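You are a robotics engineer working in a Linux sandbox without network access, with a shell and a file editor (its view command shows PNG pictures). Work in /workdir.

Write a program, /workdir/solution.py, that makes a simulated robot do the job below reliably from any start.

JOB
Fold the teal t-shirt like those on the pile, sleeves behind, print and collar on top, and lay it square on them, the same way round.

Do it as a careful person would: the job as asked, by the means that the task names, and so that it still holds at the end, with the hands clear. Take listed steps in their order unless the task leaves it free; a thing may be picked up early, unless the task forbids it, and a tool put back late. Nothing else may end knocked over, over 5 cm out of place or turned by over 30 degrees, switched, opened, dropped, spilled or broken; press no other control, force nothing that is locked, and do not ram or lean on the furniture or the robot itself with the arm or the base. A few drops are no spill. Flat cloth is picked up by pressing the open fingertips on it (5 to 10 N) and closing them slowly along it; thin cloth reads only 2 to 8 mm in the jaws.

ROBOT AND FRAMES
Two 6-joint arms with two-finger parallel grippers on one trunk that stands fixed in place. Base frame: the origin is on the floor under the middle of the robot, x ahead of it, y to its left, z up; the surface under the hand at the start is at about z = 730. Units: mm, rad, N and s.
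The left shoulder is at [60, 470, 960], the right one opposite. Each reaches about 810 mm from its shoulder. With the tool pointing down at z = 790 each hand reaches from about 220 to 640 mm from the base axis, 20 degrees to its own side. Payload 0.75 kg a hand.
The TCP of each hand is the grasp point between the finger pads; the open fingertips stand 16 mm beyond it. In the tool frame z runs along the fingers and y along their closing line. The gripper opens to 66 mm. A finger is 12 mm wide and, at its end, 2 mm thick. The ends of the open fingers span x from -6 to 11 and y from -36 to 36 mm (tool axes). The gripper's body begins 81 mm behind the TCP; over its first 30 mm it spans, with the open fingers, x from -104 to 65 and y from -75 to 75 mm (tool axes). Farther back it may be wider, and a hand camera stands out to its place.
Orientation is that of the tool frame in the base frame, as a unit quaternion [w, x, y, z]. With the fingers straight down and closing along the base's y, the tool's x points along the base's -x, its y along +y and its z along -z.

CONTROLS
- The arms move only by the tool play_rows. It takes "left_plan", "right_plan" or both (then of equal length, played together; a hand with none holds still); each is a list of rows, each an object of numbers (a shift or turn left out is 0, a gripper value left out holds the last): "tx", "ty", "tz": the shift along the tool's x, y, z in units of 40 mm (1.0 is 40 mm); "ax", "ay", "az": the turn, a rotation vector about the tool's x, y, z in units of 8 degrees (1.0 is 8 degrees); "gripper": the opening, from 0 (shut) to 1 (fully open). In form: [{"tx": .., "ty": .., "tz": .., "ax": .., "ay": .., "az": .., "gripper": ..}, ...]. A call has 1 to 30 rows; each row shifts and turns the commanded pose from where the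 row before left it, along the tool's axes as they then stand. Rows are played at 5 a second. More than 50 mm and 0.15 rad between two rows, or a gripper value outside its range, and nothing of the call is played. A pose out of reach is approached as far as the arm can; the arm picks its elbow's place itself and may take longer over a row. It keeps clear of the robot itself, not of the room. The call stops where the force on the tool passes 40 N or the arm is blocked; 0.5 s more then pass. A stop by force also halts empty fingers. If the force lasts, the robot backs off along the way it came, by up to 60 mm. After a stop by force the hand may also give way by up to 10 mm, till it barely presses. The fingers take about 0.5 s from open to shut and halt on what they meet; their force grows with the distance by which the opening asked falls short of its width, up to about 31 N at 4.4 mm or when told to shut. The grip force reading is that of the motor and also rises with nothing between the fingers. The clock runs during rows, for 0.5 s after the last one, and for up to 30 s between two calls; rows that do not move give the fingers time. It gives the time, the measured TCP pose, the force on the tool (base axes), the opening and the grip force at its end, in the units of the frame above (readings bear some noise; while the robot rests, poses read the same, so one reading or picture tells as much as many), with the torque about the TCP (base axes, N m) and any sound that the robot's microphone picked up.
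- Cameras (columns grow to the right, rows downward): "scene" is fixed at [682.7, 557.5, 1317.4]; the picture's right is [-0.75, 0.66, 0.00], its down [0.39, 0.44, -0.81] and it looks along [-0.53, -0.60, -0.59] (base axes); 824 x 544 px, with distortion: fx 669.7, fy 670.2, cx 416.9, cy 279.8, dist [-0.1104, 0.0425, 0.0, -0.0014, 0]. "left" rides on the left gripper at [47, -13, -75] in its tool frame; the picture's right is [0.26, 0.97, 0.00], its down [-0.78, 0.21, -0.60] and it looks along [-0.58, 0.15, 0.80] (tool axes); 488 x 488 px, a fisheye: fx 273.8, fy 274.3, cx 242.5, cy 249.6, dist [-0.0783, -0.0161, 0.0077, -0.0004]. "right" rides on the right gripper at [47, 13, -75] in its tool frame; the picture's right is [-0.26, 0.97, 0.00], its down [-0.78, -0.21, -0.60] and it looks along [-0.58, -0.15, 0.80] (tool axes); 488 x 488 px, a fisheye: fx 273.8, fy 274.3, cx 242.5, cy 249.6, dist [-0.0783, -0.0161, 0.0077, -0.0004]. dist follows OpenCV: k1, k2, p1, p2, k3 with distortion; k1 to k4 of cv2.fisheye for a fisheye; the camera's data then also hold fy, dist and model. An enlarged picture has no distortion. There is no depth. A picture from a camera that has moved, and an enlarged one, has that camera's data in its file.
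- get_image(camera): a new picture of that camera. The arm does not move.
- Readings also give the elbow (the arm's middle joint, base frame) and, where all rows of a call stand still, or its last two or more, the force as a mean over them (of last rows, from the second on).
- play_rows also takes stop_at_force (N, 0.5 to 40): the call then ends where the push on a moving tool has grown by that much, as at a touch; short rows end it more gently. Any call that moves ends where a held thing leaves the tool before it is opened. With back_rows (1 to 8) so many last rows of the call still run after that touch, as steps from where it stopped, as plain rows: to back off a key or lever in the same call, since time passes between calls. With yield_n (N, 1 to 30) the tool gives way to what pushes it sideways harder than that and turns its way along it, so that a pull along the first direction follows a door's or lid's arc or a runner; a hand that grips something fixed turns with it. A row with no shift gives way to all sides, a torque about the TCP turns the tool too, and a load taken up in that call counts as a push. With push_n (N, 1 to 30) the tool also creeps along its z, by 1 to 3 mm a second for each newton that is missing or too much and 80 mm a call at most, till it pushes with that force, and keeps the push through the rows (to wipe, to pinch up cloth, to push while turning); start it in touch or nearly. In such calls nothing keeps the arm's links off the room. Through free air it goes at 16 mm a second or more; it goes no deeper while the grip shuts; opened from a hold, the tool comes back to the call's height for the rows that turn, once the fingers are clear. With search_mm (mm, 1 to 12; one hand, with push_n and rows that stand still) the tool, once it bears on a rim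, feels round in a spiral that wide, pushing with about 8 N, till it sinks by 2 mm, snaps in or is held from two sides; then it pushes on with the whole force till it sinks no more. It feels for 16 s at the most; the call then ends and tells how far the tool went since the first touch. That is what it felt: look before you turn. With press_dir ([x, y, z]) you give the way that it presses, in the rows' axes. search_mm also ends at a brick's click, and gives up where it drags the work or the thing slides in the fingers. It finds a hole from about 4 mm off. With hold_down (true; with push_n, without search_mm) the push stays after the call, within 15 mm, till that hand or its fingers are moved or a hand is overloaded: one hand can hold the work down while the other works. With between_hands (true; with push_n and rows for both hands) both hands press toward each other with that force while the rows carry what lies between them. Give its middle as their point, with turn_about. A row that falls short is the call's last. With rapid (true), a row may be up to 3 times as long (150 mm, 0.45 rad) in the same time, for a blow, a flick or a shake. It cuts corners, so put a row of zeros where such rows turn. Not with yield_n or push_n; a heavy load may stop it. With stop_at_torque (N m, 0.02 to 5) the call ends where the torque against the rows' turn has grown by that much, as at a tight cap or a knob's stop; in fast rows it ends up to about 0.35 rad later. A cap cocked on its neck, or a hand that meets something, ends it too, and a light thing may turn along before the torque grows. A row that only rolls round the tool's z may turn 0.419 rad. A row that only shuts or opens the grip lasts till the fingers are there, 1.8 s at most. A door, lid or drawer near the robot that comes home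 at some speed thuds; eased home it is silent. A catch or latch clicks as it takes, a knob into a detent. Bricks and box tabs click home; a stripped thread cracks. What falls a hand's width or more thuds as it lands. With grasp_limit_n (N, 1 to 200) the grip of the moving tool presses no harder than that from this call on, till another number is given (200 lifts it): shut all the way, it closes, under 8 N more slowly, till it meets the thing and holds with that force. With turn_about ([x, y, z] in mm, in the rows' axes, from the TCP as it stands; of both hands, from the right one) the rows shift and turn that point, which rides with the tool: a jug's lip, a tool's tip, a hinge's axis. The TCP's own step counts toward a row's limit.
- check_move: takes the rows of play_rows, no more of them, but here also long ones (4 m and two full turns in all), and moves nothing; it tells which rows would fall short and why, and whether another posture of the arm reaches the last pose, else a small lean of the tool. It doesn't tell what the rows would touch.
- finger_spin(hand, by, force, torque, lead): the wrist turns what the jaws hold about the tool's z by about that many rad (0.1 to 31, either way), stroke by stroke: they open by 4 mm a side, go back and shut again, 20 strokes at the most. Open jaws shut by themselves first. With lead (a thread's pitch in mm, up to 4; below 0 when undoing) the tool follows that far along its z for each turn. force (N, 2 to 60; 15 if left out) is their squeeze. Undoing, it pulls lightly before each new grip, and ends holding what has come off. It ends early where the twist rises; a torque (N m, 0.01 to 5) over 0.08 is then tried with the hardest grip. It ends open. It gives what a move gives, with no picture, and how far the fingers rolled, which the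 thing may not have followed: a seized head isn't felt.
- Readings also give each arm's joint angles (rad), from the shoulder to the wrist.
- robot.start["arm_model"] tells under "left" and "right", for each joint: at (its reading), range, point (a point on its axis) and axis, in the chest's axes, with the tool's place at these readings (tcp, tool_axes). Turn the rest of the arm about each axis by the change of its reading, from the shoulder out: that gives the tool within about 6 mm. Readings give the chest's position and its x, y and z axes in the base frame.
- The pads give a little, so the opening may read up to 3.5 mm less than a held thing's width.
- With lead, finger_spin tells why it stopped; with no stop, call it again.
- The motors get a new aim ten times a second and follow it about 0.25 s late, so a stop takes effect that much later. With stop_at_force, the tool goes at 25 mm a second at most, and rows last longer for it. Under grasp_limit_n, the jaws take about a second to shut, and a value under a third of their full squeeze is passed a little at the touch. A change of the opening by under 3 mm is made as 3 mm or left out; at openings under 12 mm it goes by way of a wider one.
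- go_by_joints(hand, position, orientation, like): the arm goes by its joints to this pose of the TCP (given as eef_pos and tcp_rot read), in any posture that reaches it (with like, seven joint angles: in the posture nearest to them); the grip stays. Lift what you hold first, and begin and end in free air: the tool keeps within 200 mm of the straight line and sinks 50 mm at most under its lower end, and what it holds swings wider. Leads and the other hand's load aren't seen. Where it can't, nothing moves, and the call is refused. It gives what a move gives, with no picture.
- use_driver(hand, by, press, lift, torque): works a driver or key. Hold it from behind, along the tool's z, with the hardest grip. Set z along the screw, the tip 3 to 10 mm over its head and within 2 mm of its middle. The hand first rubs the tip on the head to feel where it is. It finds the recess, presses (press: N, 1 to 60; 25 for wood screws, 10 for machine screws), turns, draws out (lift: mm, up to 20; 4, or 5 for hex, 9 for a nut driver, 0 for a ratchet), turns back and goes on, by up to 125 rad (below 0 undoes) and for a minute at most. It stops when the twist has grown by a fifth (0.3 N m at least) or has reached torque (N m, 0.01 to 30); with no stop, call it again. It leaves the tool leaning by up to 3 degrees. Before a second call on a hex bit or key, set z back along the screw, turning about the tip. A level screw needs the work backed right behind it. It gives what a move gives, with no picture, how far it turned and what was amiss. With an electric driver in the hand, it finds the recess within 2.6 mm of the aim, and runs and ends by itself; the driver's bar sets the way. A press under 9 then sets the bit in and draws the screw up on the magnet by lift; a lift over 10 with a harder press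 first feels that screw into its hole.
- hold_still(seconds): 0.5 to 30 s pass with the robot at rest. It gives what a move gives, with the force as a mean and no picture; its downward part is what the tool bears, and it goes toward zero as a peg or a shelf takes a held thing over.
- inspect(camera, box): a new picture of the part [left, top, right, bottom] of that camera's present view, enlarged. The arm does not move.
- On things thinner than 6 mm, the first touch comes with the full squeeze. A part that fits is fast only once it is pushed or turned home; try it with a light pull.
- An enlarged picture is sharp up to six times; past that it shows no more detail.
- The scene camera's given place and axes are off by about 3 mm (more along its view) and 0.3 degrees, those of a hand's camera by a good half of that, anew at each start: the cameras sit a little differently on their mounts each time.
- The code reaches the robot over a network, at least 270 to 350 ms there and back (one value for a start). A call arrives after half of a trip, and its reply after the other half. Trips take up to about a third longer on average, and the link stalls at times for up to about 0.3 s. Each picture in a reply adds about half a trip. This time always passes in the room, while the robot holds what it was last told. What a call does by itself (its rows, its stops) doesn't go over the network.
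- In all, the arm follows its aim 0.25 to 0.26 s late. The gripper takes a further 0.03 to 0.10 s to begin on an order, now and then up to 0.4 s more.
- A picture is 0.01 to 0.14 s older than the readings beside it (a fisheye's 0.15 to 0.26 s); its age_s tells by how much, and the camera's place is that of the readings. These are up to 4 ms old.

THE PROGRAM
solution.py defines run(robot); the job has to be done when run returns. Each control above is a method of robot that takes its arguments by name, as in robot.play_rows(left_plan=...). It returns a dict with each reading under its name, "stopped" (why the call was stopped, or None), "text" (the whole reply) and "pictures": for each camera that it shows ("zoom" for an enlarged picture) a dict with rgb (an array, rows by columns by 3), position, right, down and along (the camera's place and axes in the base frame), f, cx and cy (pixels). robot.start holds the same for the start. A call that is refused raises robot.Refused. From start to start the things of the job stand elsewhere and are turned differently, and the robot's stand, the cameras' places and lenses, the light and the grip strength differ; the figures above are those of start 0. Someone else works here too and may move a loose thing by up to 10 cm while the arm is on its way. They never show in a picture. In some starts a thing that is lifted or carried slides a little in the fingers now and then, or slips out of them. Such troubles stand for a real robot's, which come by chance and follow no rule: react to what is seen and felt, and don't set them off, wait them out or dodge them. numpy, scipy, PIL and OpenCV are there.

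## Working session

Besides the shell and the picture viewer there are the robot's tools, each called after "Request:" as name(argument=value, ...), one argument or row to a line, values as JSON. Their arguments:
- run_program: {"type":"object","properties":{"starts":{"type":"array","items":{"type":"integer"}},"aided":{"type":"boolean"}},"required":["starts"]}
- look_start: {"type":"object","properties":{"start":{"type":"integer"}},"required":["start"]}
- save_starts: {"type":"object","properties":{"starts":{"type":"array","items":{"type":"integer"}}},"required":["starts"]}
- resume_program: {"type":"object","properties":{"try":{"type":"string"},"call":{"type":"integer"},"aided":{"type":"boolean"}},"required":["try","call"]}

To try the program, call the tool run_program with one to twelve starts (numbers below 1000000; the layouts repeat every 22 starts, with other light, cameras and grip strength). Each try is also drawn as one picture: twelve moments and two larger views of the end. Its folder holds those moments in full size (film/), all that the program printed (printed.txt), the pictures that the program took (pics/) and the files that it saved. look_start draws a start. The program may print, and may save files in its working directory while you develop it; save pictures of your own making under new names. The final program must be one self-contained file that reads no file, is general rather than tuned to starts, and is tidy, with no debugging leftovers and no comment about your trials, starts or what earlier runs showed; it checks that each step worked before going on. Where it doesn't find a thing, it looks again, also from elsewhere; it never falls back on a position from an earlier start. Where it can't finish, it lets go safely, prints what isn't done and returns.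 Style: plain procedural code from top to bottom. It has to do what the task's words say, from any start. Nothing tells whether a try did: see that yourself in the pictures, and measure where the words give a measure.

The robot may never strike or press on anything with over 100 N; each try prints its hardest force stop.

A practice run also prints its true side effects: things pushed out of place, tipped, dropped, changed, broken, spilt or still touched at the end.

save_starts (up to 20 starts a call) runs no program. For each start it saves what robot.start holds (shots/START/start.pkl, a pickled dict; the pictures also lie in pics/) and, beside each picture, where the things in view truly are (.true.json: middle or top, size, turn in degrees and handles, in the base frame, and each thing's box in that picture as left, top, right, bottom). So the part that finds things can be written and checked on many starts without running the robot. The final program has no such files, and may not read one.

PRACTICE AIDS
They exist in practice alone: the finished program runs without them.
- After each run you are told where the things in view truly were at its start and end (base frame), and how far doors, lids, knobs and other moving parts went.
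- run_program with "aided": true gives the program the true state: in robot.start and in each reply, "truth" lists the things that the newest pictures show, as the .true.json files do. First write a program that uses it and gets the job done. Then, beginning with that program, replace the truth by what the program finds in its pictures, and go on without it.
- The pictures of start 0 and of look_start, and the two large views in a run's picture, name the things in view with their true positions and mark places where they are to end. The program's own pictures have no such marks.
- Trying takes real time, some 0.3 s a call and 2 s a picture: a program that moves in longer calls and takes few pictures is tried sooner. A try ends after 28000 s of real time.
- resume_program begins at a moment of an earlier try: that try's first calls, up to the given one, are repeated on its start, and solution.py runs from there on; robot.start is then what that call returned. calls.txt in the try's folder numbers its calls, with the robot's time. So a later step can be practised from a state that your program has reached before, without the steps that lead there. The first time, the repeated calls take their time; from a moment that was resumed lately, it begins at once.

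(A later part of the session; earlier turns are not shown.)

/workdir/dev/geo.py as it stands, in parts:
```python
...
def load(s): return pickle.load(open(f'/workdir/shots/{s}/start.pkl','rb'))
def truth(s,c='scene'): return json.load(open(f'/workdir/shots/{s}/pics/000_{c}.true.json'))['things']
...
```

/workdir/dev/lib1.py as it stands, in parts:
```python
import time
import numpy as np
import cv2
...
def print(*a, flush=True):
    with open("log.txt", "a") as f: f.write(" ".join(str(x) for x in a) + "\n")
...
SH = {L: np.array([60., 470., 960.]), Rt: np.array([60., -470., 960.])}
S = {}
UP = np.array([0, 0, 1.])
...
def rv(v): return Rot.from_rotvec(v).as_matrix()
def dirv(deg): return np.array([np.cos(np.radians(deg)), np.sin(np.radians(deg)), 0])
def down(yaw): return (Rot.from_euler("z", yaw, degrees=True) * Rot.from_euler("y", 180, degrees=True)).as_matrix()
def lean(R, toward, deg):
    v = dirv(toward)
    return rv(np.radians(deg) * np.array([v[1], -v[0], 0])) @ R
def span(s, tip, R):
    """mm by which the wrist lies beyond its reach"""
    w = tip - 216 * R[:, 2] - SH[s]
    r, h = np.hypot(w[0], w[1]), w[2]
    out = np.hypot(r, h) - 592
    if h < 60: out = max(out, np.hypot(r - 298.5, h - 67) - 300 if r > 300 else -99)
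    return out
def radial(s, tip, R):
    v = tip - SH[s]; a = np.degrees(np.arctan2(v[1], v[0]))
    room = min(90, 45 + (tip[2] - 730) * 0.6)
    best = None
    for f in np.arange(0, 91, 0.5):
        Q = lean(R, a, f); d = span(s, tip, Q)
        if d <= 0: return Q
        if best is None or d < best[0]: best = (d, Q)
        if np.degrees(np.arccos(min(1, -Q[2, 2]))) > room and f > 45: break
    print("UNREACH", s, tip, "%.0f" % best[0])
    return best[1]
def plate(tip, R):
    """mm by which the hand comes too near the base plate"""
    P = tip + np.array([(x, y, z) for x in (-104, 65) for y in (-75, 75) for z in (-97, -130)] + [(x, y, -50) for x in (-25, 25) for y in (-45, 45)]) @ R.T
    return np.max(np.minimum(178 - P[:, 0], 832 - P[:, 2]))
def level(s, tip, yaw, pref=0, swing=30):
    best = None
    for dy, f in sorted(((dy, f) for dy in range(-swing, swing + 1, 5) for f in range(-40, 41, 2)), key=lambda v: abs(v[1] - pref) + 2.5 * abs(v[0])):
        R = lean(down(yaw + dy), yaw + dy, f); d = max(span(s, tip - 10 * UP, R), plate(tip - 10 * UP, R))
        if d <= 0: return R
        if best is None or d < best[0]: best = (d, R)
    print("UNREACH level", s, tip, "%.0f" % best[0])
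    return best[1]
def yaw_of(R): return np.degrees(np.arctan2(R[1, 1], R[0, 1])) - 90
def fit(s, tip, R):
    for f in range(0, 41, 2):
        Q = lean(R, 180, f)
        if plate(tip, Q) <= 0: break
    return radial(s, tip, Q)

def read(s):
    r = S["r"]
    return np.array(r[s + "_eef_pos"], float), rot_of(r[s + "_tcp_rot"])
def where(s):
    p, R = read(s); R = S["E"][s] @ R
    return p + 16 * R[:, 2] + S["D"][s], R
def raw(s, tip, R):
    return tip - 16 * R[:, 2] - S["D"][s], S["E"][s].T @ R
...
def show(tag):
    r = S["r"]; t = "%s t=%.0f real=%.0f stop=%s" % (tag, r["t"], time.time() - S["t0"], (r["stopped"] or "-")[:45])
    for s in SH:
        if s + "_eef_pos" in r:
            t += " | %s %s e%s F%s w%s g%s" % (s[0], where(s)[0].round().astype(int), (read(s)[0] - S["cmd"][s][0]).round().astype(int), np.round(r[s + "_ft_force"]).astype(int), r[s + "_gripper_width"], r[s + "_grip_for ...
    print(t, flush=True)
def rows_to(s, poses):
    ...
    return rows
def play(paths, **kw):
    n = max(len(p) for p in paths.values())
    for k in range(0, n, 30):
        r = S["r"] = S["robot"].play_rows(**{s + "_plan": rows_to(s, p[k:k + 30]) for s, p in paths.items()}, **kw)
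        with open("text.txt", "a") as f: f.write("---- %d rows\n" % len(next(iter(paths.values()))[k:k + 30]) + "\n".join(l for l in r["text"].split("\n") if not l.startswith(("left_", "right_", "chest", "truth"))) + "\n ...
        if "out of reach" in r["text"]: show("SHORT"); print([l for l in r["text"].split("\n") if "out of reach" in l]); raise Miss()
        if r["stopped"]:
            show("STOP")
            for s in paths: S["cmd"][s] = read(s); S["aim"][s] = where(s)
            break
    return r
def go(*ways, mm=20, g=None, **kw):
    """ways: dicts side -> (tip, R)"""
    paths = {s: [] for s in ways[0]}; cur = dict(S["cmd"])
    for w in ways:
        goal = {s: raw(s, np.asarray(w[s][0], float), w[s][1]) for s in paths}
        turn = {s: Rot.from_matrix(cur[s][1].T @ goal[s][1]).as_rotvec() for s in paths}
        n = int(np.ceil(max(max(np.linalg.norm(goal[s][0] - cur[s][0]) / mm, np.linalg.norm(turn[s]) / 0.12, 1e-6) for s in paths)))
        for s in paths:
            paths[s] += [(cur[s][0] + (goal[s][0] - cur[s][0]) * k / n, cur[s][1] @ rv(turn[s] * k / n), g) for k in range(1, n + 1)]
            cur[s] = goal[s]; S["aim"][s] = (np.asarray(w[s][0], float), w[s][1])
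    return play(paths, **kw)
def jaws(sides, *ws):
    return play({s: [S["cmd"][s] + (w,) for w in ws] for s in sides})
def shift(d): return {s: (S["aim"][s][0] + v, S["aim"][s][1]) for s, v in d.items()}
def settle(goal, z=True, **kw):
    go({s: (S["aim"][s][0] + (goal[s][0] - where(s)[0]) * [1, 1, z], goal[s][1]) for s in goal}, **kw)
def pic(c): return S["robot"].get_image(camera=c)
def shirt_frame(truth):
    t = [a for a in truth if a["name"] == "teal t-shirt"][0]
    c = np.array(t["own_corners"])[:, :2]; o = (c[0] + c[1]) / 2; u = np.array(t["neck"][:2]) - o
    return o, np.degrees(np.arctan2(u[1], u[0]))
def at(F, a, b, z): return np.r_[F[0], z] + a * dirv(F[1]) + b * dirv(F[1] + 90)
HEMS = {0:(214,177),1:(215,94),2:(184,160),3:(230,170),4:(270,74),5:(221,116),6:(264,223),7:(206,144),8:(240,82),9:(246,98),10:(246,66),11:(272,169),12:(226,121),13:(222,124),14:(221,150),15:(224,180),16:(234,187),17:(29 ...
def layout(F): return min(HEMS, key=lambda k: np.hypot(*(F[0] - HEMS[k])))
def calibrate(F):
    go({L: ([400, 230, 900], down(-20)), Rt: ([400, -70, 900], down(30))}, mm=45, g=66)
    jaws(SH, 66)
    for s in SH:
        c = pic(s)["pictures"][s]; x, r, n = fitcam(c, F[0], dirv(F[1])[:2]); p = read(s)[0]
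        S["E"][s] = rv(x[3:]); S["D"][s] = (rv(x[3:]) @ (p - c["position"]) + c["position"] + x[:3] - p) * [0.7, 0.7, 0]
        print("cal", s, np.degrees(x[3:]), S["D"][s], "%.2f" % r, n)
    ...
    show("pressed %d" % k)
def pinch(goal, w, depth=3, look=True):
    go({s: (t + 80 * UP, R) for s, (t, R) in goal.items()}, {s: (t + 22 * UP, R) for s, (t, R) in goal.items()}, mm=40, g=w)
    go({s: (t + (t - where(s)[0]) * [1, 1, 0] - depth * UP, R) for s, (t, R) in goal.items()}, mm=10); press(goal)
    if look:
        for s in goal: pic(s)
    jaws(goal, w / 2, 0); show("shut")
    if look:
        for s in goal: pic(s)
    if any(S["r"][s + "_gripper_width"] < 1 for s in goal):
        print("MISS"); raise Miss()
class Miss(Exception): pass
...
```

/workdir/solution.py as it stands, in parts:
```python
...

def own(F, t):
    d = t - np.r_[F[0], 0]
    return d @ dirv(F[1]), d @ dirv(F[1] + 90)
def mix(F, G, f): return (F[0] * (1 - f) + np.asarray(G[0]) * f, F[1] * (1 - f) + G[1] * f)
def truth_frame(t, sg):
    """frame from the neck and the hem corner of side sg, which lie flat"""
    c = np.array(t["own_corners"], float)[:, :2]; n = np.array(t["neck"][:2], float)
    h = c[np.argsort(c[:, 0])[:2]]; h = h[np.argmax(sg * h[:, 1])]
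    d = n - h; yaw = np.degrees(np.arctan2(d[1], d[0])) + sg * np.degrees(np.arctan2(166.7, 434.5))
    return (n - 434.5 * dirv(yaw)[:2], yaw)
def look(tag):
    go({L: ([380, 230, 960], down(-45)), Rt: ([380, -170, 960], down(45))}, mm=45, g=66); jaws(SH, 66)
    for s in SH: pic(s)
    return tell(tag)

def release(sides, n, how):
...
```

View /workdir/pics/m.png

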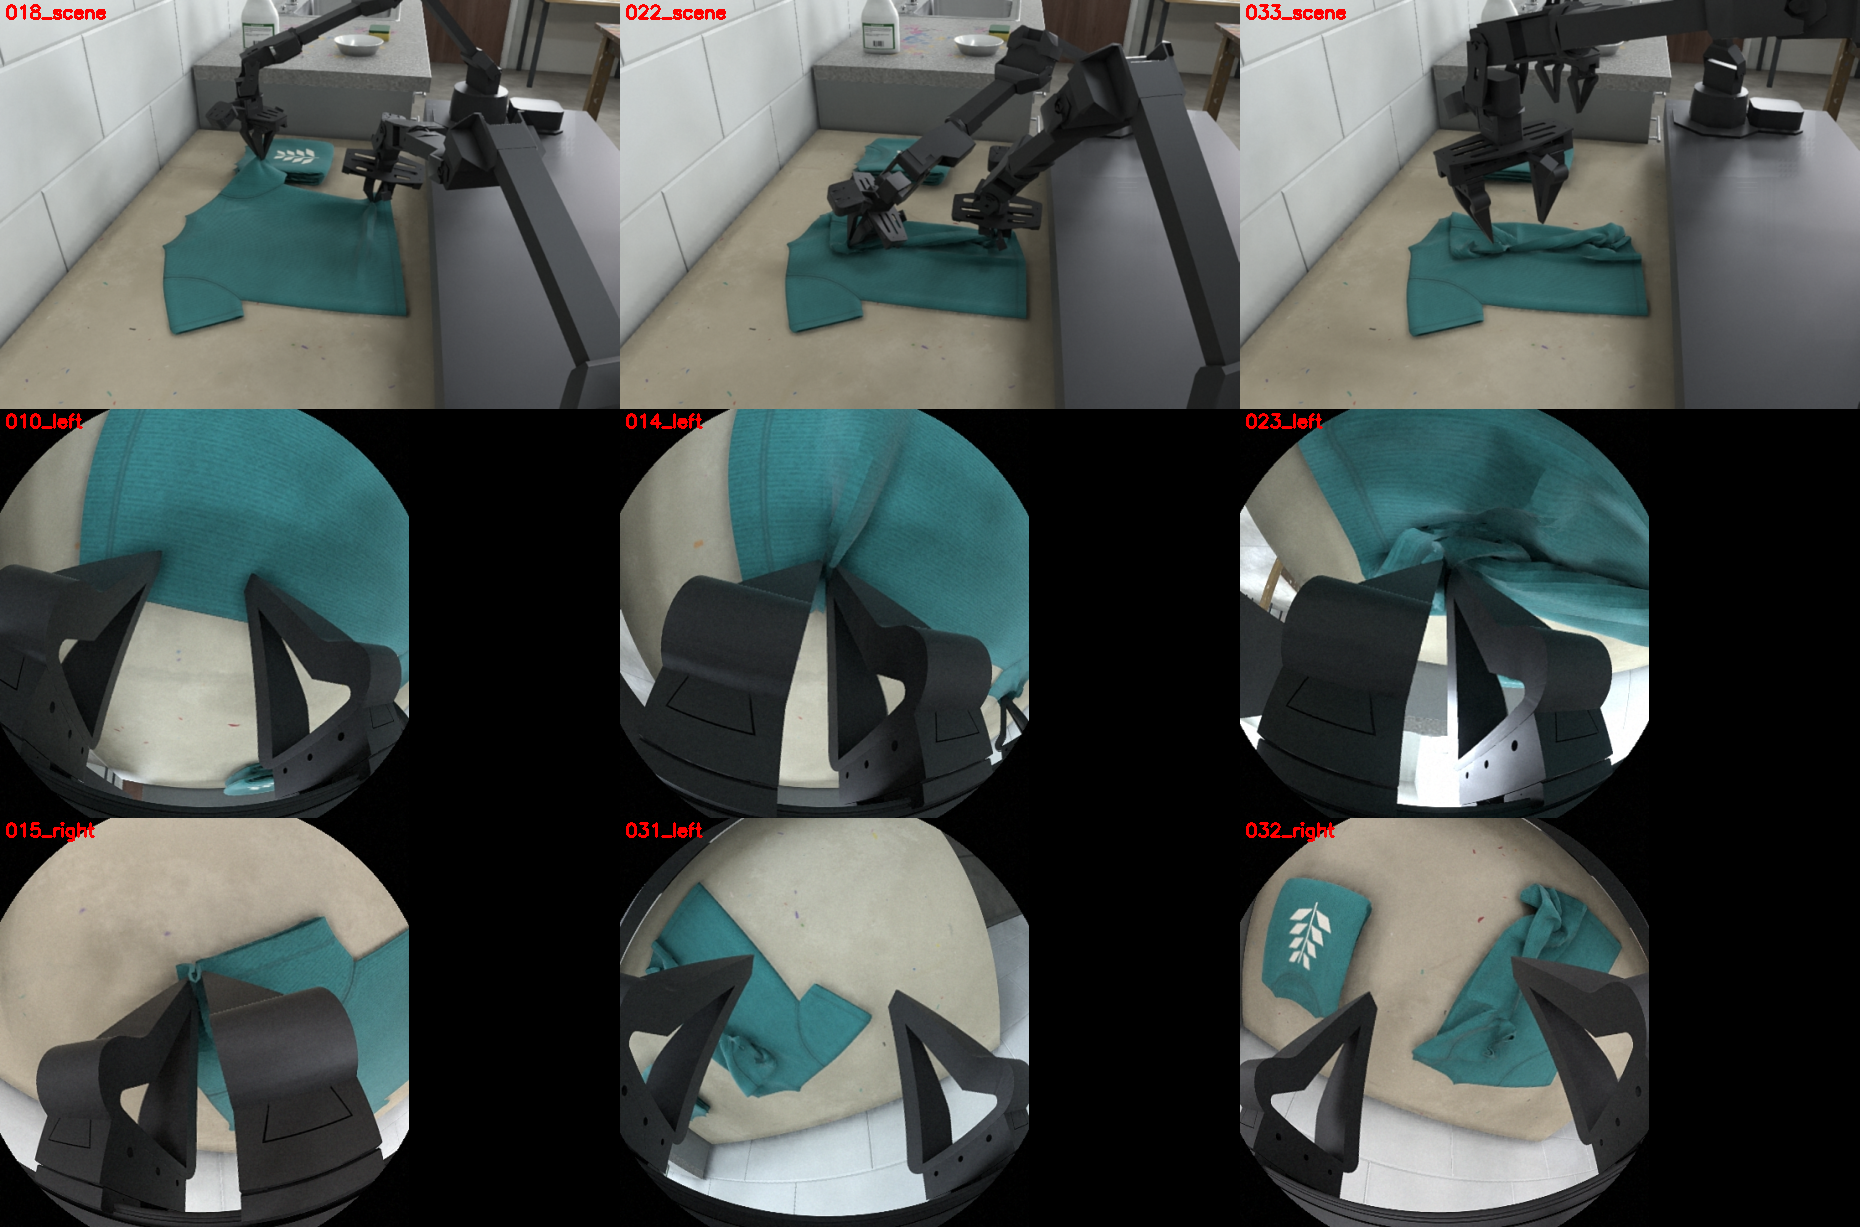

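```bash
cd /workdir/dev; python3 - <<'E'
from geo import *
for s in range(22):
    t=truth(s); d=load(s); c=d['pictures']['scene']
    p=[a for a in t if a['name'].startswith('folded')]
    print(s, np.round(c['position']), [(a['centre'],a['yaw'],a['box']) if 'box' in a else a.keys() for a in p][:1])
print(truth(0))
E
cat ../runs/012_start15/printed.txt | tail -20; cat mont.py
```

```text
0 [ 683.  558. 1317.] [([444.0, -310.0, 761.0], -88.0, [67, 211, 238, 313])]
1 [ -60.  370. 1420.] [([386.0, -346.0, 761.0], -75.0, [603, 230, 772, 347])]
2 [ 174.  721. 1273.] [([310.0, -302.0, 761.0], -85.0, [422, 222, 556, 280])]
3 [ 515. -347. 1332.] []
4 [ -39.  407. 1393.] [([479.0, -287.0, 761.0], -88.0, [488, 221, 651, 322])]
5 [ 678.   15. 1465.] [([332.0, -309.0, 761.0], -104.0, [-16, 396, 87, 565])]
6 [ 519. -407. 1330.] [dict_keys(['name', 'centre', 'size', 'yaw', 'tilt', 'foot_top_z'])]
7 [ 648.  376. 1406.] [([404.0, -375.0, 761.0], -82.0, [68, 146, 246, 273])]
8 [-102.  408. 1331.] [([506.0, -344.0, 761.0], -119.0, [522, 226, 661, 302])]
9 [ -24.  341. 1386.] [([436.0, -325.0, 761.0], -78.0, [539, 227, 712, 342])]
10 [ -30.  428. 1433.] [([468.0, -322.0, 761.0], -71.0, [525, 200, 678, 297])]
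11 [ 261.  702. 1276.] [([501.0, -345.0, 761.0], -88.0, [311, 183, 444, 237])]
12 [   3.  406. 1430.] [([384.0, -312.0, 761.0], -115.0, [541, 201, 700, 309])]
13 [ 597.  428. 1455.] [([436.0, -301.0, 761.0], -75.0, [81, 155, 260, 289])]
14 [ 264.  727. 1326.] [([411.0, -331.0, 761.0], -69.0, [347, 179, 481, 240])]
15 [ -28.  409. 1431.] [([395.0, -294.0, 761.0], -100.0, [549, 221, 715, 332])]
16 [-436.  694. 1407.] [([359.0, -337.0, 761.0], -58.0, [566, 286, 680, 338])]
17 [ 591.  517. 1436.] []
18 [ 602.  419. 1460.] [([417.0, -379.0, 761.0], -78.0, [29, 130, 202, 258])]
19 [ 159.  696. 1337.] [([434.0, -321.0, 761.0], -74.0, [381, 213, 508, 268])]
20 [ 560.  569. 1458.] [([347.0, -303.0, 761.0], -74.0, [225, 195, 376, 293])]
21 [ 325. -381. 1352.] []
[{'name': 'teal t-shirt', 'centre': [442.0, 136.0, 732.0], 'corners': [[244.0, 341.0, 732.0], [184.0, 13.0, 732.0], [510.0, -133.0, 733.0], [600.0, 364.0, 733.0]], 'top_z': 739.0, 'own_corners': [[184.0, 13.0, 732.0], [244.0, 341.0, 732.0], [600.0, 364.0, 733.0], [510.0, -133.0, 733.0]], 'lies_open': 1.0, 'neck': [642.0, 100.0, 732.0], 'box': [111, 306, 587, 569]}, {'name': 'folded teal t-shirt', 'centre': [444.0, -310.0, 761.0], 'size': [189.0, 229.0, 21.0], 'yaw': -88.0, 'tilt': 0, 'foot_top_z': [751.0, 772.0], 'box': [67, 211, 238, 313]}, {'name': 'folded teal t-shirt', 'centre': [455.0, -317.0, 740.0], 'size': [189.0, 229.0, 21.0], 'yaw': -91.0, 'tilt': 0, 'foot_top_z': [728.0, 752.0], 'box': [66, 261, 235, 325]}]
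import sys,cv2,numpy as np,glob,os
def mont(files,out,cols=3,w=618):
    ims=[]
    for f in files:
        im=cv2.imread(f); h=int(w*0.66)
        s=min(w/im.shape[1],h/im.shape[0]) if im.shape[0]!=im.shape[1] else h/im.shape[0]
        im=cv2.resize(im,None,fx=s,fy=s,interpolation=cv2.INTER_AREA if s<1 else cv2.INTER_CUBIC)
        c=np.zeros((h,w,3),np.uint8); c[:im.shape[0],:im.shape[1]]=im[:h,:w]
        cv2.putText(c,os.path.basename(f)[:-4],(5,18),0,0.6,(0,0,255),2); ims.append(c)
    while len(ims)%cols: ims.append(np.zeros_like(ims[0]))
    cv2.imwrite(out,np.vstack([np.hstack(ims[i:i+cols]) for i in range(0,len(ims),cols)]))
if __name__=='__main__':
    mont(sys.argv[3:],'/workdir/pics/m.png',int(sys.argv[1]),int(sys.argv[2]))
```

```bash
cd /workdir/dev; ls ../runs/012_start15/film; python3 mont.py 3 620 ../runs/012_start15/film/*end* ../runs/012_start12/film/*end* 2>&1 | tail -1
```

```text
00_0s.png
01_7s.png
02_7s.png
03_12s.png
04_19s.png
05_19s.png
06_20s.png
07_20s.png
08_25s.png
09_27s.png
10_27s.png
11_32s.png
AttributeError: 'NoneType' object has no attribute 'shape'
```

```bash
cd /workdir/dev; python3 - <<'E'
import cv2,numpy as np
ims=[cv2.imread(f'../runs/012_start{s}/film.png') for s in (12,15)]
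print(ims[0].shape)
h=ims[0].shape[0]
cv2.imwrite('../pics/m.png',np.vstack([im[int(h*0.55):] for im in ims]))
E
grep -h -E "folded|SHORT" ../runs/012_start12/log.txt ../runs/012_start15/log.txt
```

```text
(1000, 1280, 3)
folded t=24 real=134 stop=- | l [ 251 -107  750] e[ -2  10 -28] F[-2  3 -8] w3.5 g32.9 | r [519 -35 783] e[1 1 4] F[-19 -25   3] w2.4 g32.9
folded top 798.0 own [[212.0, -117.0, 756.0], [199.0, 117.0, 741.0], [540.0, 227.0, 732.0], [549.0, -54.0, 760.0]] neck [635.0, -23.0, 732.0] open 0.76
SHORT t=28 real=163 stop=- | l [251 -97 767] e[  0 -15 -81] F[  8 -20  -8] w24.5 g0.1 | r [521 -25 799] e[  5 -24 -49] F[-5 -8  6] w23.4 g0.1
folded t=26 real=188 stop=- | l [ 256 -100  734] e[ -3   5 -15] F[-2  1 -4] w4.0 g20.7 | r [525 -29 744] e[ 2  5 10] F[3 4 6] w3.0 g24.8
folded top 760.0 own [[221.0, -114.0, 755.0], [204.0, 120.0, 732.0], [547.0, 223.0, 732.0], [543.0, -65.0, 749.0]] neck [640.0, -28.0, 732.0] open 0.76
SHORT t=32 real=243 stop=- | l [255 -72 737] e[  0 -23 -83] F[  7 -15  -5] w13.5 g0.1 | r [523 -15 741] e[  3 -36 -63] F[-16 -24   8] w13.9 g0.4
```

View /workdir/pics/m.png

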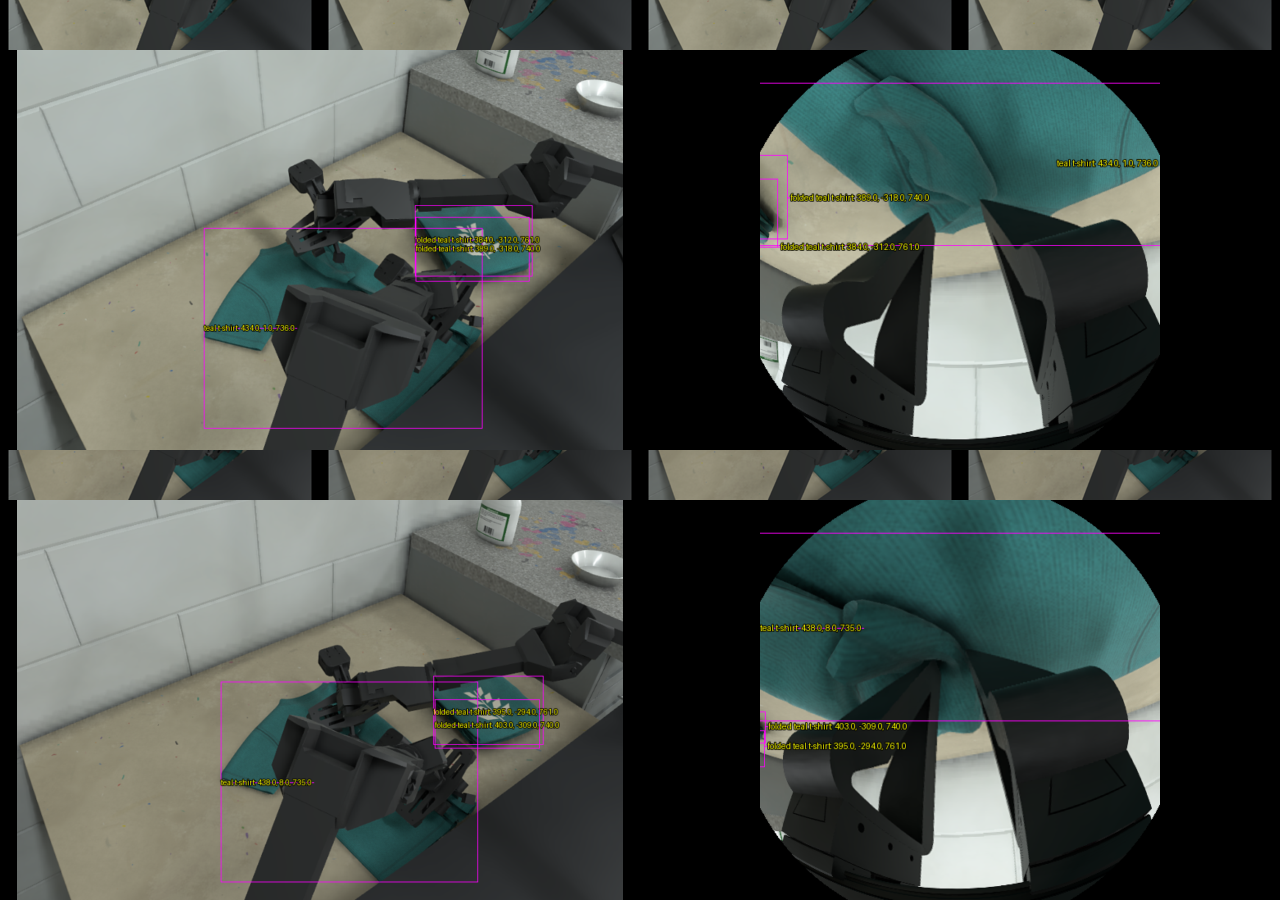

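```bash
cd /workdir/dev; python3 - <<'E'
s=open('lib1.py').read()
s=s.replace('''    return np.max(np.minimum(178 - P[:, 0], 832 - P[:, 2]))''','''    return np.max(np.minimum(186 - P[:, 0], 838 - P[:, 2]))
def plate2(s, tip, R):
    p, Q = raw(s, tip, R)
    return max(plate(tip, R), plate(p + 16 * Q[:, 2], Q))
def span2(s, tip, R):
    p, Q = raw(s, tip, R)
    return span(s, p + 16 * Q[:, 2], Q)''')
s=s.replace("Q = lean(R, a, f); d = span(s, tip, Q)","Q = lean(R, a, f); d = span2(s, tip, Q)")
s=s.replace("d = max(span(s, tip - 10 * UP, R), plate(tip - 10 * UP, R))","d = max(span2(s, tip - 12 * UP, R), plate2(s, tip - 12 * UP, R))")
s=s.replace('''    for f in range(0, 41, 2):
        Q = lean(R, 180, f)
        if plate(tip, Q) <= 0: break''','''    for f in range(0, 41, 1):
        Q = lean(R, 180, f)
        if plate2(s, tip, Q) <= 0: break''')
s=s.replace('''    print("UNREACH", s, tip, "%.0f" % best[0])
''','''    if best[0] > 6: print("UNREACH", s, tip, "%.0f" % best[0])
''')
a=s.index("def play(paths"); b=s.index("def jaws(")
s=s[:a]+'''def play(paths, **kw):
    n = max(len(p) for p in paths.values()); k = 0; shorts = 0
    while k < n:
        r = S["r"] = S["robot"].play_rows(**{s + "_plan": rows_to(s, p[k:k + 30]) for s, p in paths.items()}, **kw)
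        if "out of reach" in r["text"]:
            l = [l for l in r["text"].split("\\n") if "out of reach" in l]
            k += int(re.search(r"row (\\d+)", l[0]).group(1)); shorts += 1
            for s in paths: S["cmd"][s] = paths[s][k - 1][:2]
            show("SHORT"); print([x[:5] + x[x.index("(row"):] if "(row" in x else x for x in l])
            if shorts > 4: raise Miss()
            continue
        if r["stopped"]:
            show("STOP")
            for s in paths: S["cmd"][s] = read(s); S["aim"][s] = where(s)
            break
        k += 30
    return r
def go(*ways, mm=20, g=None, **kw):
    """ways: dicts side -> (tip, R)"""
    paths = {s: [] for s in ways[0]}; cur = dict(S["cmd"]); aim = S["aim"]
    for w in ways:
        goal = {s: (np.asarray(w[s][0], float), w[s][1]) for s in paths}
        turn = {s: Rot.from_matrix(aim[s][1].T @ goal[s][1]).as_rotvec() for s in paths}
        n = int(np.ceil(max(max(np.linalg.norm(goal[s][0] - aim[s][0]) / mm, np.linalg.norm(turn[s]) / 0.12, 1e-6) for s in paths)))
        for k in range(1, n + 1):
            nxt = {}
            for s in paths:
                t = aim[s][0] + (goal[s][0] - aim[s][0]) * k / n
                nxt[s] = raw(s, t, fit(s, t, aim[s][1] @ rv(turn[s] * k / n)))
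            d = {s: Rot.from_matrix(cur[s][1].T @ nxt[s][1]).as_rotvec() for s in paths}
            m = int(np.ceil(max(max(np.linalg.norm(d[s]) / 0.14, np.linalg.norm(nxt[s][0] - cur[s][0]) / min(48, 2 * mm), 1e-6) for s in paths)))
            for s in paths:
                paths[s] += [(cur[s][0] + (nxt[s][0] - cur[s][0]) * j / m, cur[s][1] @ rv(d[s] * j / m), g) for j in range(1, m + 1)]
                cur[s] = nxt[s]
        aim.update(goal)
    return play(paths, **kw)
'''+s[b:]
s=s.replace("import time\n","import time, re\n")
s=s.replace("def pinch(goal, w, depth=3, look=True)","def pinch(goal, w, depth=3, look=False)")
s+='''
def own(F, t):
    d = t - np.r_[F[0], 0]
    return d @ dirv(F[1]), d @ dirv(F[1] + 90)
def mix(F, G, f): return (F[0] * (1 - f) + np.asarray(G[0]) * f, F[1] * (1 - f) + G[1] * f)
def zoom(p, r=230):
    c = S["robot"].start["pictures"]["scene"]; d = np.asarray(p, float) - c["position"]; z = d @ c["along"]
    u, v, k = c["f"] * (d @ c["right"]) / z + c["cx"], c["f"] * (d @ c["down"]) / z + c["cy"], c["f"] * r / z
    box = [max(0, u - k), max(0, v - 0.8 * k), min(823, u + k), min(543, v + 0.8 * k)]
    if box[2] - box[0] > 30 and box[3] - box[1] > 30: return S["robot"].inspect(camera="scene", box=[int(x) for x in box])
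def look(tag, y=30):
    go({L: ([400, y + 190, 970], down(-45)), Rt: ([400, y - 190, 970], down(45))}, mm=45, g=66); jaws(SH, 66)
    for s in SH: pic(s)
    return tell(tag)
'''
open('lib2.py','w').write(s)
E
cat > e9.py <<'E'

def pile_test(pile, k):
    c = np.r_[pile["centre"][:2], 0]; y = pile["yaw"] + 90; u = dirv(y)
    go({L: ([330, 400, 1000], down(0))}, mm=45)
    w = 50; t = c - (114 - w / 2 - 6) * u + 772 * UP
    R = down(y + 90)
    go({Rt: (t + 80 * UP, R)}, {Rt: (t + 22 * UP, R)}, mm=40, g=w)
    for dz in range(10, -36, -5):
        go({Rt: (t + dz * UP, R)}); show("probe %d" % dz)
        if S["r"]["right_ft_force"][2] > 11: break
    zoom(c + 780 * UP); jaws([Rt], 25, 0); show("shut"); zoom(c + 780 * UP)
    go({Rt: (t + 100 * UP + 60 * u, R)}, mm=15); show("up"); zoom(c + 780 * UP)
    go({Rt: (t + 270 * UP + 200 * u, R)}, mm=15); zoom(c + 880 * UP, 280)
    go({Rt: (t + 220 * UP + 210 * u, R)}, {Rt: (t + 10 * UP, R)}, mm=15); zoom(c + 780 * UP)
    jaws([Rt], 30); go({Rt: (t + 200 * UP, R)}, mm=25); zoom(c + 780 * UP); print(pic("scene")["truth"])

def frame_of(t, F):
    """frame from the neck, with the heading of the hem corners' middle"""
    c = np.array(t["own_corners"], float)[:, :2]; n = np.array(t["neck"][:2], float)
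    h = c[np.argsort(c @ dirv(F[1])[:2])[:2]].mean(0); d = n - h; yaw = np.degrees(np.arctan2(d[1], d[0])) % 360
    return (n - 434.5 * dirv(yaw)[:2], yaw)

def flip(F, b, kind):
    w = 36
    if kind == "par": G = {L: (22, b, -90), Rt: (22, -b, 90)}
    else: G = {L: (12, b, 0), Rt: (12, -b, 0)}
    P = {s: at(F, *G[s][:2], 730) for s in G}
    goal = {s: (P[s], level(s, P[s], F[1] + G[s][2])) for s in G}
    pinch(goal, w)
    B = {s: own(F, where(s)[0])[1] for s in G}; l = 426
    C = np.array([195., 95]); yaw = -10
    def pose(c, yaw, d, h): return {s: (np.r_[c, 730 + h] + d * dirv(yaw) + B[s] * dirv(yaw + 90), down(yaw + G[s][2])) for s in G}
    o = F[0]
    go(pose(o, F[1], 50, 60), pose((o + C) / 2, (F[1] + yaw) / 2, 90, 250), pose(C, yaw, 20, l + 25), mm=25); jaws(SH, 0); show("hung"); tell("hung")
    go(pose(C, yaw, 50, l - 20), pose(C, yaw, 170, l - 150), mm=15); tell("part")
    end = pose(C, yaw, l + 5, 14)
    go(pose(C, yaw, l - 40, 60), end, mm=15); settle(end); show("laid"); tell("laid")
    jaws(SH, 26); go(shift({s: 15 * dirv(yaw) + 30 * UP for s in G}), shift({s: 15 * dirv(yaw) + 110 * UP for s in G}), mm=15)
    return (C, yaw + 180)

def under(F, sg, y_end, a_far):
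    """folds under the side with b of sign sg; the collar is toward the robot"""
    far, near = (Rt, L) if sg > 0 else (L, Rt); w = 36
    A = {far: a_far, near: 405}
    P = {s: at(F, A[s], sg * 90, 730) for s in A}
    goal = {s: (P[s], level(s, P[s], F[1] - 180)) for s in A}
    print("leans", [round(np.degrees(np.arccos(min(1, -goal[s][1][2, 2])))) for s in A], [round(yaw_of(goal[s][1]) - F[1] + 180) for s in A])
    pinch(goal, w)
    d = np.linalg.norm((where(far)[0] - where(near)[0])[:2])
    def pose(out, h):
        return {s: (np.array([250 + (d if s == far else 0), y_end - sg * out, 730 + h]), down(0)) for s in A}
    go({s: (where(s)[0] + 50 * UP + [10, 0, 0], goal[s][1]) for s in A}, pose(-175, 185), mm=15); show("raised"); tell("raised")
    end = pose(0, 10)
    go(pose(-140, 150), pose(-60, 70), end, mm=12); settle(end); show("tucked"); tell("tucked")
    jaws(SH, 24); go(shift({s: [0, -sg * 8, 25] for s in A}), shift({s: [0, -sg * 15, 110] for s in A}), mm=15)
    return (np.array([250 + 405., y_end + sg * 92]), 180)

def half(F):
    w = 36; B = {L: -64, Rt: 64}; Y = {L: 90, Rt: -90}
    def rot(s, yaw): return lean(down(yaw + Y[s]), yaw - Y[s], 24)
    go({L: ([420, 120, 900], rot(L, 0)), Rt: ([420, -200, 900], rot(Rt, 0))}, mm=45)
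    pinch({s: (at(F, 212, B[s], 733), rot(s, F[1] - 180)) for s in B}, w)
    d = np.linalg.norm((where(L)[0] - where(Rt)[0])[:2]) / 2
    def pose(x, h): return {s: (np.array([x, -30 + (d if s == L else -d), 730 + h]), rot(s, 0)) for s in B}
    go(pose(420, 120), pose(300, 245), mm=15); show("raised"); tell("raised")
    end = pose(530, 16)
    go(pose(335, 205), end, mm=12); settle(end); show("halved"); tell("halved")
    jaws(SH, 24); go(shift({s: [8, 0, 25] for s in B}), shift({s: [15, 0, 110] for s in B}), mm=15)

def job(robot):
    F = shirt_frame(robot.start["truth"]); k = layout(F)
    calibrate(F)
    if k in (0, 13): return pile_test(robot.start["truth"][1], k)
    b, kind = {4: (140, "par"), 11: (140, "par"), 17: (100, "par"), 18: (143, "perp"), 9: (143, "perp"), 10: (110, "perp")}[k]
    F = flip(F, b, kind)
    F = frame_of(look("flipped", 60), F); print(F)
    F = under(F, -1, 165, 75)
    t = look("one", 60); n = np.array(t["neck"][:2], float); F = (n + [434.5, 0], 180)
    F = under(F, 1, -150, 75)
    t = look("two", -40); n = np.array(t["neck"][:2], float); F = (n + [434.5, 0], 180)
    half(F); look("three", -30)
E
cat lib2.py e9.py > ../solution.py
cat > dry.py <<'E'
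# kinematic dry run of solution.py with a perfect robot
import sys,pickle,numpy as np,json,os,time
from scipy.spatial.transform import Rotation as Rot
os.makedirs('/tmp/dry',exist_ok=True); os.chdir('/tmp/dry')
src=open('/workdir/solution.py').read()
FR=eval(os.environ.get('FR','{}'))
for st in sys.argv[1:]:
    open('log.txt','w')
    d=pickle.load(open(f'/workdir/shots/{st}/start.pkl','rb')); d['truth']=json.load(open(f'/workdir/shots/{st}/pics/000_scene.true.json'))['things']
    g={}; exec(src,g); n=[0]
    class R:
        start=d
        def play_rows(self,**k):
            r=dict(d,text='')
            for s in ('left','right'):
                p,Q=g['S']['cmd'][s]; r[s+'_eef_pos']=p; q=Rot.from_matrix(Q).as_quat(); r[s+'_tcp_rot']=[q[3],*q[:3]]; r[s+'_ft_force']=[0,0,20]; r[s+'_gripper_width']=3
                for row in k.get(s+'_plan',[]):
                    assert np.linalg.norm([row[x] for x in('tx','ty','tz')])<1.25 and np.linalg.norm([row[x] for x in('ax','ay','az')])<1.074
            n[0]+=max(len(k.get(s+'_plan',[])) for s in ('left','right'))*0.2+0.85
            return r
        def get_image(self,camera): return d
        def inspect(self,**k): return d
    g['calibrate']=lambda F:None
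    def tell(tag):
        F=FR.get(tag,((85,0),0)); F=(np.array(F[0],float),F[1])
        return dict(neck=g['at'](F,434.5,0,732),own_corners=[g['at'](F,*p,732) for p in ((0,-166.7),(0,166.7),(339,259),(339,-259))])
    g['tell']=tell; t0=time.time()
    g['run'](R())
    print(st,'sim %.0f cpu %.0f'%(n[0],time.time()-t0),[l.strip() for l in open('log.txt') if l.startswith(('UNR','leans'))][:14])
E
FR="{'flipped':((636,17),170),'one':((655,73),180),'two':((655,-58),180)}" python3 dry.py 0 4 11 17 18 9 10
```

```text
0 sim 23 cpu 0 []
4 sim 112 cpu 0 ['UNREACH level right [252.8 176.  730. ] 50', 'leans [14, 22] [0, 30]', 'leans [38, 2] [25, 0]']
11 sim 112 cpu 0 ['UNREACH level right [252.8 176.  730. ] 50', 'leans [14, 22] [0, 30]', 'leans [38, 2] [25, 0]']
17 sim 112 cpu 0 ['UNREACH level right [252.8 176.  730. ] 50', 'leans [14, 22] [0, 30]', 'leans [38, 2] [25, 0]']
18 sim 111 cpu 0 ['UNREACH level right [252.8 176.  730. ] 50', 'leans [14, 22] [0, 30]', 'leans [38, 2] [25, 0]']
9 sim 111 cpu 0 ['UNREACH level right [252.8 176.  730. ] 50', 'leans [14, 22] [0, 30]', 'leans [38, 2] [25, 0]']
10 sim 111 cpu 0 ['UNREACH level right [252.8 176.  730. ] 50', 'leans [14, 22] [0, 30]', 'leans [38, 2] [25, 0]']
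```

```bash
cd /workdir/dev; python3 - <<'E'
s=open('e9.py').read()
s=s.replace("F = under(F, -1, 165, 75)","F = under(F, 1, -140, 75)").replace("F = under(F, 1, -150, 75)","F = under(F, -1, 150, 75)").replace('look("one", 60)','look("one", 0)').replace('look("two", -40)','look("two", 50)')
s=s.replace("go({L: ([420, 120, 900], rot(L, 0)), Rt: ([420, -200, 900], rot(Rt, 0))}, mm=45)","go({L: ([420, 220, 900], rot(L, 0)), Rt: ([420, -100, 900], rot(Rt, 0))}, mm=45)")
open('e9.py','w').write(s)
E
cat lib2.py e9.py > ../solution.py
FR="{'flipped':((636,17),170),'one':((655,-48),180),'two':((655,58),180)}" python3 dry.py 4 9
```

```text
4 sim 111 cpu 0 ['leans [32, 24] [0, 0]', 'leans [36, 2] [-10, 0]']
9 sim 110 cpu 0 ['leans [32, 24] [0, 0]', 'leans [36, 2] [-10, 0]']
```

Request:
run_program(
  starts=[0,13,4,11,17,18,9,10],
  aided=true,
)

```text
start 0: the program ran to its end; ended at 36 s after 25 calls; force stops 0; side effects: none; picture: runs/013_start0/film.png
truly, at the start (base frame, mm): teal t-shirt middle [442.0, 136.0, 732.0], its own corners (two of the hem, then the upper outer ends) [[184.0, 13.0, 732.0], [244.0, 341.0, 732.0], [600.0, 364.0, 733.0], [510.0, -133.0, 733.0]], the middle of its top edge [642.0, 100.0, 732.0], 100% lying open; folded teal t-shirt middle [444.0, -310.0, 761.0], turned -88.0 degrees; folded teal t-shirt middle [455.0, -317.0, 740.0], turned -91.0 degrees
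truly, at the end (base frame, mm): teal t-shirt middle [442.0, 136.0, 732.0], its own corners (two of the hem, then the upper outer ends) [[184.0, 13.0, 732.0], [244.0, 341.0, 732.0], [600.0, 364.0, 733.0], [510.0, -133.0, 733.0]], the middle of its top edge [642.0, 100.0, 732.0], 100% lying open; folded teal t-shirt middle [420.0, -312.0, 761.0], turned -87.0 degrees; folded teal t-shirt middle [438.0, -318.0, 740.0], turned -90.0 degrees; mixing dish middle [372.0, -750.0, 928.0], turned 0.0 degrees

start 13: the program ran to its end; ended at 36 s after 24 calls; force stops 0; side effects: none; picture: runs/013_start13/film.png
truly, at the start (base frame, mm): teal t-shirt middle [452.0, 151.0, 732.0], its own corners (two of the hem, then the upper outer ends) [[242.0, -42.0, 732.0], [202.0, 289.0, 732.0], [536.0, 415.0, 733.0], [596.0, -86.0, 733.0]], the middle of its top edge [653.0, 175.0, 732.0], 100% lying open; folded teal t-shirt middle [436.0, -301.0, 761.0], turned -75.0 degrees; folded teal t-shirt middle [449.0, -300.0, 740.0], turned -77.0 degrees
truly, at the end (base frame, mm): teal t-shirt middle [452.0, 151.0, 732.0], its own corners (two of the hem, then the upper outer ends) [[242.0, -42.0, 732.0], [202.0, 289.0, 732.0], [536.0, 415.0, 733.0], [596.0, -86.0, 733.0]], the middle of its top edge [653.0, 175.0, 732.0], 100% lying open; folded teal t-shirt middle [427.0, -303.0, 761.0], turned -74.0 degrees; folded teal t-shirt middle [443.0, -302.0, 740.0], turned -77.0 degrees; mixing dish middle [372.0, -750.0, 928.0], turned 0.0 degrees

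start 4: the program ran to its end; ended at 150 s after 76 calls; force stops 0; side effects: none; picture: runs/013_start4/film.png
truly, at the start (base frame, mm): teal t-shirt middle [499.0, 109.0, 732.0], its own corners (two of the hem, then the upper outer ends) [[295.0, -90.0, 732.0], [245.0, 239.0, 732.0], [575.0, 376.0, 733.0], [650.0, -123.0, 733.0]], the middle of its top edge [700.0, 139.0, 732.0], 100% lying open; folded teal t-shirt middle [479.0, -287.0, 761.0], turned -88.0 degrees; folded teal t-shirt middle [490.0, -294.0, 740.0], turned -91.0 degrees
truly, at the end (base frame, mm): teal t-shirt middle [437.0, -35.0, 744.0], its own corners (two of the hem, then the upper outer ends) [[372.0, -118.0, 732.0], [411.0, 89.0, 733.0], [346.0, 26.0, 731.0], [397.0, -151.0, 731.0]], the middle of its top edge [325.0, -30.0, 744.0], 38% lying open; folded teal t-shirt middle [479.0, -287.0, 761.0], turned -88.0 degrees; folded teal t-shirt middle [490.0, -294.0, 740.0], turned -91.0 degrees

start 11: the program ran to its end; ended at 149 s after 77 calls; force stops 0; side effects: none; picture: runs/013_start11/film.png
truly, at the start (base frame, mm): teal t-shirt middle [501.0, 135.0, 732.0], its own corners (two of the hem, then the upper outer ends) [[248.0, 4.0, 732.0], [296.0, 334.0, 732.0], [652.0, 368.0, 733.0], [577.0, -131.0, 732.0]], the middle of its top edge [702.0, 105.0, 732.0], 100% lying open; folded teal t-shirt middle [501.0, -345.0, 761.0], turned -88.0 degrees; folded teal t-shirt middle [512.0, -352.0, 740.0], turned -91.0 degrees
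truly, at the end (base frame, mm): teal t-shirt middle [425.0, -18.0, 746.0], its own corners (two of the hem, then the upper outer ends) [[426.0, -148.0, 732.0], [425.0, 88.0, 732.0], [373.0, 22.0, 732.0], [354.0, -114.0, 731.0]], the middle of its top edge [312.0, 49.0, 735.0], 37% lying open; folded teal t-shirt middle [501.0, -345.0, 761.0], turned -88.0 degrees; folded teal t-shirt middle [512.0, -352.0, 740.0], turned -91.0 degrees

start 17: the program ran to its end; ended at 12 s after 7 calls; force stops 0; side effects: tee is still touched; picture: runs/013_start17/film.png
truly, at the start (base frame, mm): teal t-shirt middle [521.0, 149.0, 732.0], its own corners (two of the hem, then the upper outer ends) [[273.0, 8.0, 732.0], [308.0, 339.0, 732.0], [662.0, 388.0, 733.0], [609.0, -114.0, 733.0]], the middle of its top edge [723.0, 128.0, 732.0], 100% lying open
truly, at the end (base frame, mm): teal t-shirt middle [511.0, 155.0, 732.0], its own corners (two of the hem, then the upper outer ends) [[265.0, 13.0, 732.0], [301.0, 330.0, 736.0], [644.0, 395.0, 732.0], [603.0, -106.0, 732.0]], the middle of its top edge [712.0, 138.0, 732.0], 100% lying open; folded teal t-shirt middle [504.0, -320.0, 761.0], turned -89.0 degrees

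start 18: the program ran to its end; ended at 152 s after 75 calls; force stops 0; side effects: none; picture: runs/013_start18/film.png
truly, at the start (base frame, mm): teal t-shirt middle [481.0, 158.0, 732.0], its own corners (two of the hem, then the upper outer ends) [[254.0, -14.0, 732.0], [245.0, 319.0, 732.0], [589.0, 413.0, 733.0], [603.0, -91.0, 733.0]], the middle of its top edge [684.0, 163.0, 732.0], 100% lying open; folded teal t-shirt middle [417.0, -379.0, 761.0], turned -78.0 degrees
truly, at the end (base frame, mm): teal t-shirt middle [429.0, -29.0, 744.0], its own corners (two of the hem, then the upper outer ends) [[426.0, -134.0, 732.0], [374.0, 85.0, 731.0], [338.0, 38.0, 731.0], [399.0, -156.0, 731.0]], the middle of its top edge [327.0, -4.0, 732.0], 38% lying open; folded teal t-shirt middle [417.0, -379.0, 761.0], turned -78.0 degrees; folded teal t-shirt middle [430.0, -378.0, 740.0], turned -81.0 degrees

start 9: the program ran to its end; ended at 150 s after 76 calls; force stops 0; side effects: none; picture: runs/013_start9/film.png
truly, at the start (base frame, mm): teal t-shirt middle [475.0, 129.0, 732.0], its own corners (two of the hem, then the upper outer ends) [[267.0, -67.0, 732.0], [224.0, 264.0, 732.0], [556.0, 394.0, 733.0], [622.0, -106.0, 733.0]], the middle of its top edge [676.0, 155.0, 732.0], 100% lying open; folded teal t-shirt middle [436.0, -325.0, 761.0], turned -78.0 degrees; folded teal t-shirt middle [450.0, -324.0, 740.0], turned -81.0 degrees
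truly, at the end (base frame, mm): teal t-shirt middle [436.0, -51.0, 746.0], its own corners (two of the hem, then the upper outer ends) [[433.0, -128.0, 734.0], [431.0, 29.0, 732.0], [376.0, -25.0, 731.0], [388.0, -183.0, 731.0]], the middle of its top edge [338.0, -25.0, 732.0], 38% lying open; folded teal t-shirt middle [436.0, -325.0, 761.0], turned -78.0 degrees; folded teal t-shirt middle [450.0, -324.0, 740.0], turned -81.0 degrees

start 10: the program ran to its end; ended at 156 s after 73 calls; force stops 0; side effects: none; picture: runs/013_start10/film.png
truly, at the start (base frame, mm): teal t-shirt middle [472.0, 117.0, 732.0], its own corners (two of the hem, then the upper outer ends) [[283.0, -97.0, 732.0], [209.0, 228.0, 732.0], [527.0, 389.0, 733.0], [640.0, -103.0, 733.0]], the middle of its top edge [670.0, 163.0, 732.0], 100% lying open; folded teal t-shirt middle [468.0, -322.0, 761.0], turned -71.0 degrees; folded teal t-shirt middle [481.0, -323.0, 740.0], turned -74.0 degrees
truly, at the end (base frame, mm): teal t-shirt middle [434.0, -34.0, 746.0], its own corners (two of the hem, then the upper outer ends) [[419.0, -165.0, 735.0], [423.0, 81.0, 731.0], [371.0, 20.0, 731.0], [367.0, -127.0, 732.0]], the middle of its top edge [329.0, -28.0, 742.0], 36% lying open; folded teal t-shirt middle [468.0, -322.0, 761.0], turned -71.0 degrees; folded teal t-shirt middle [481.0, -323.0, 740.0], turned -74.0 degrees
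```

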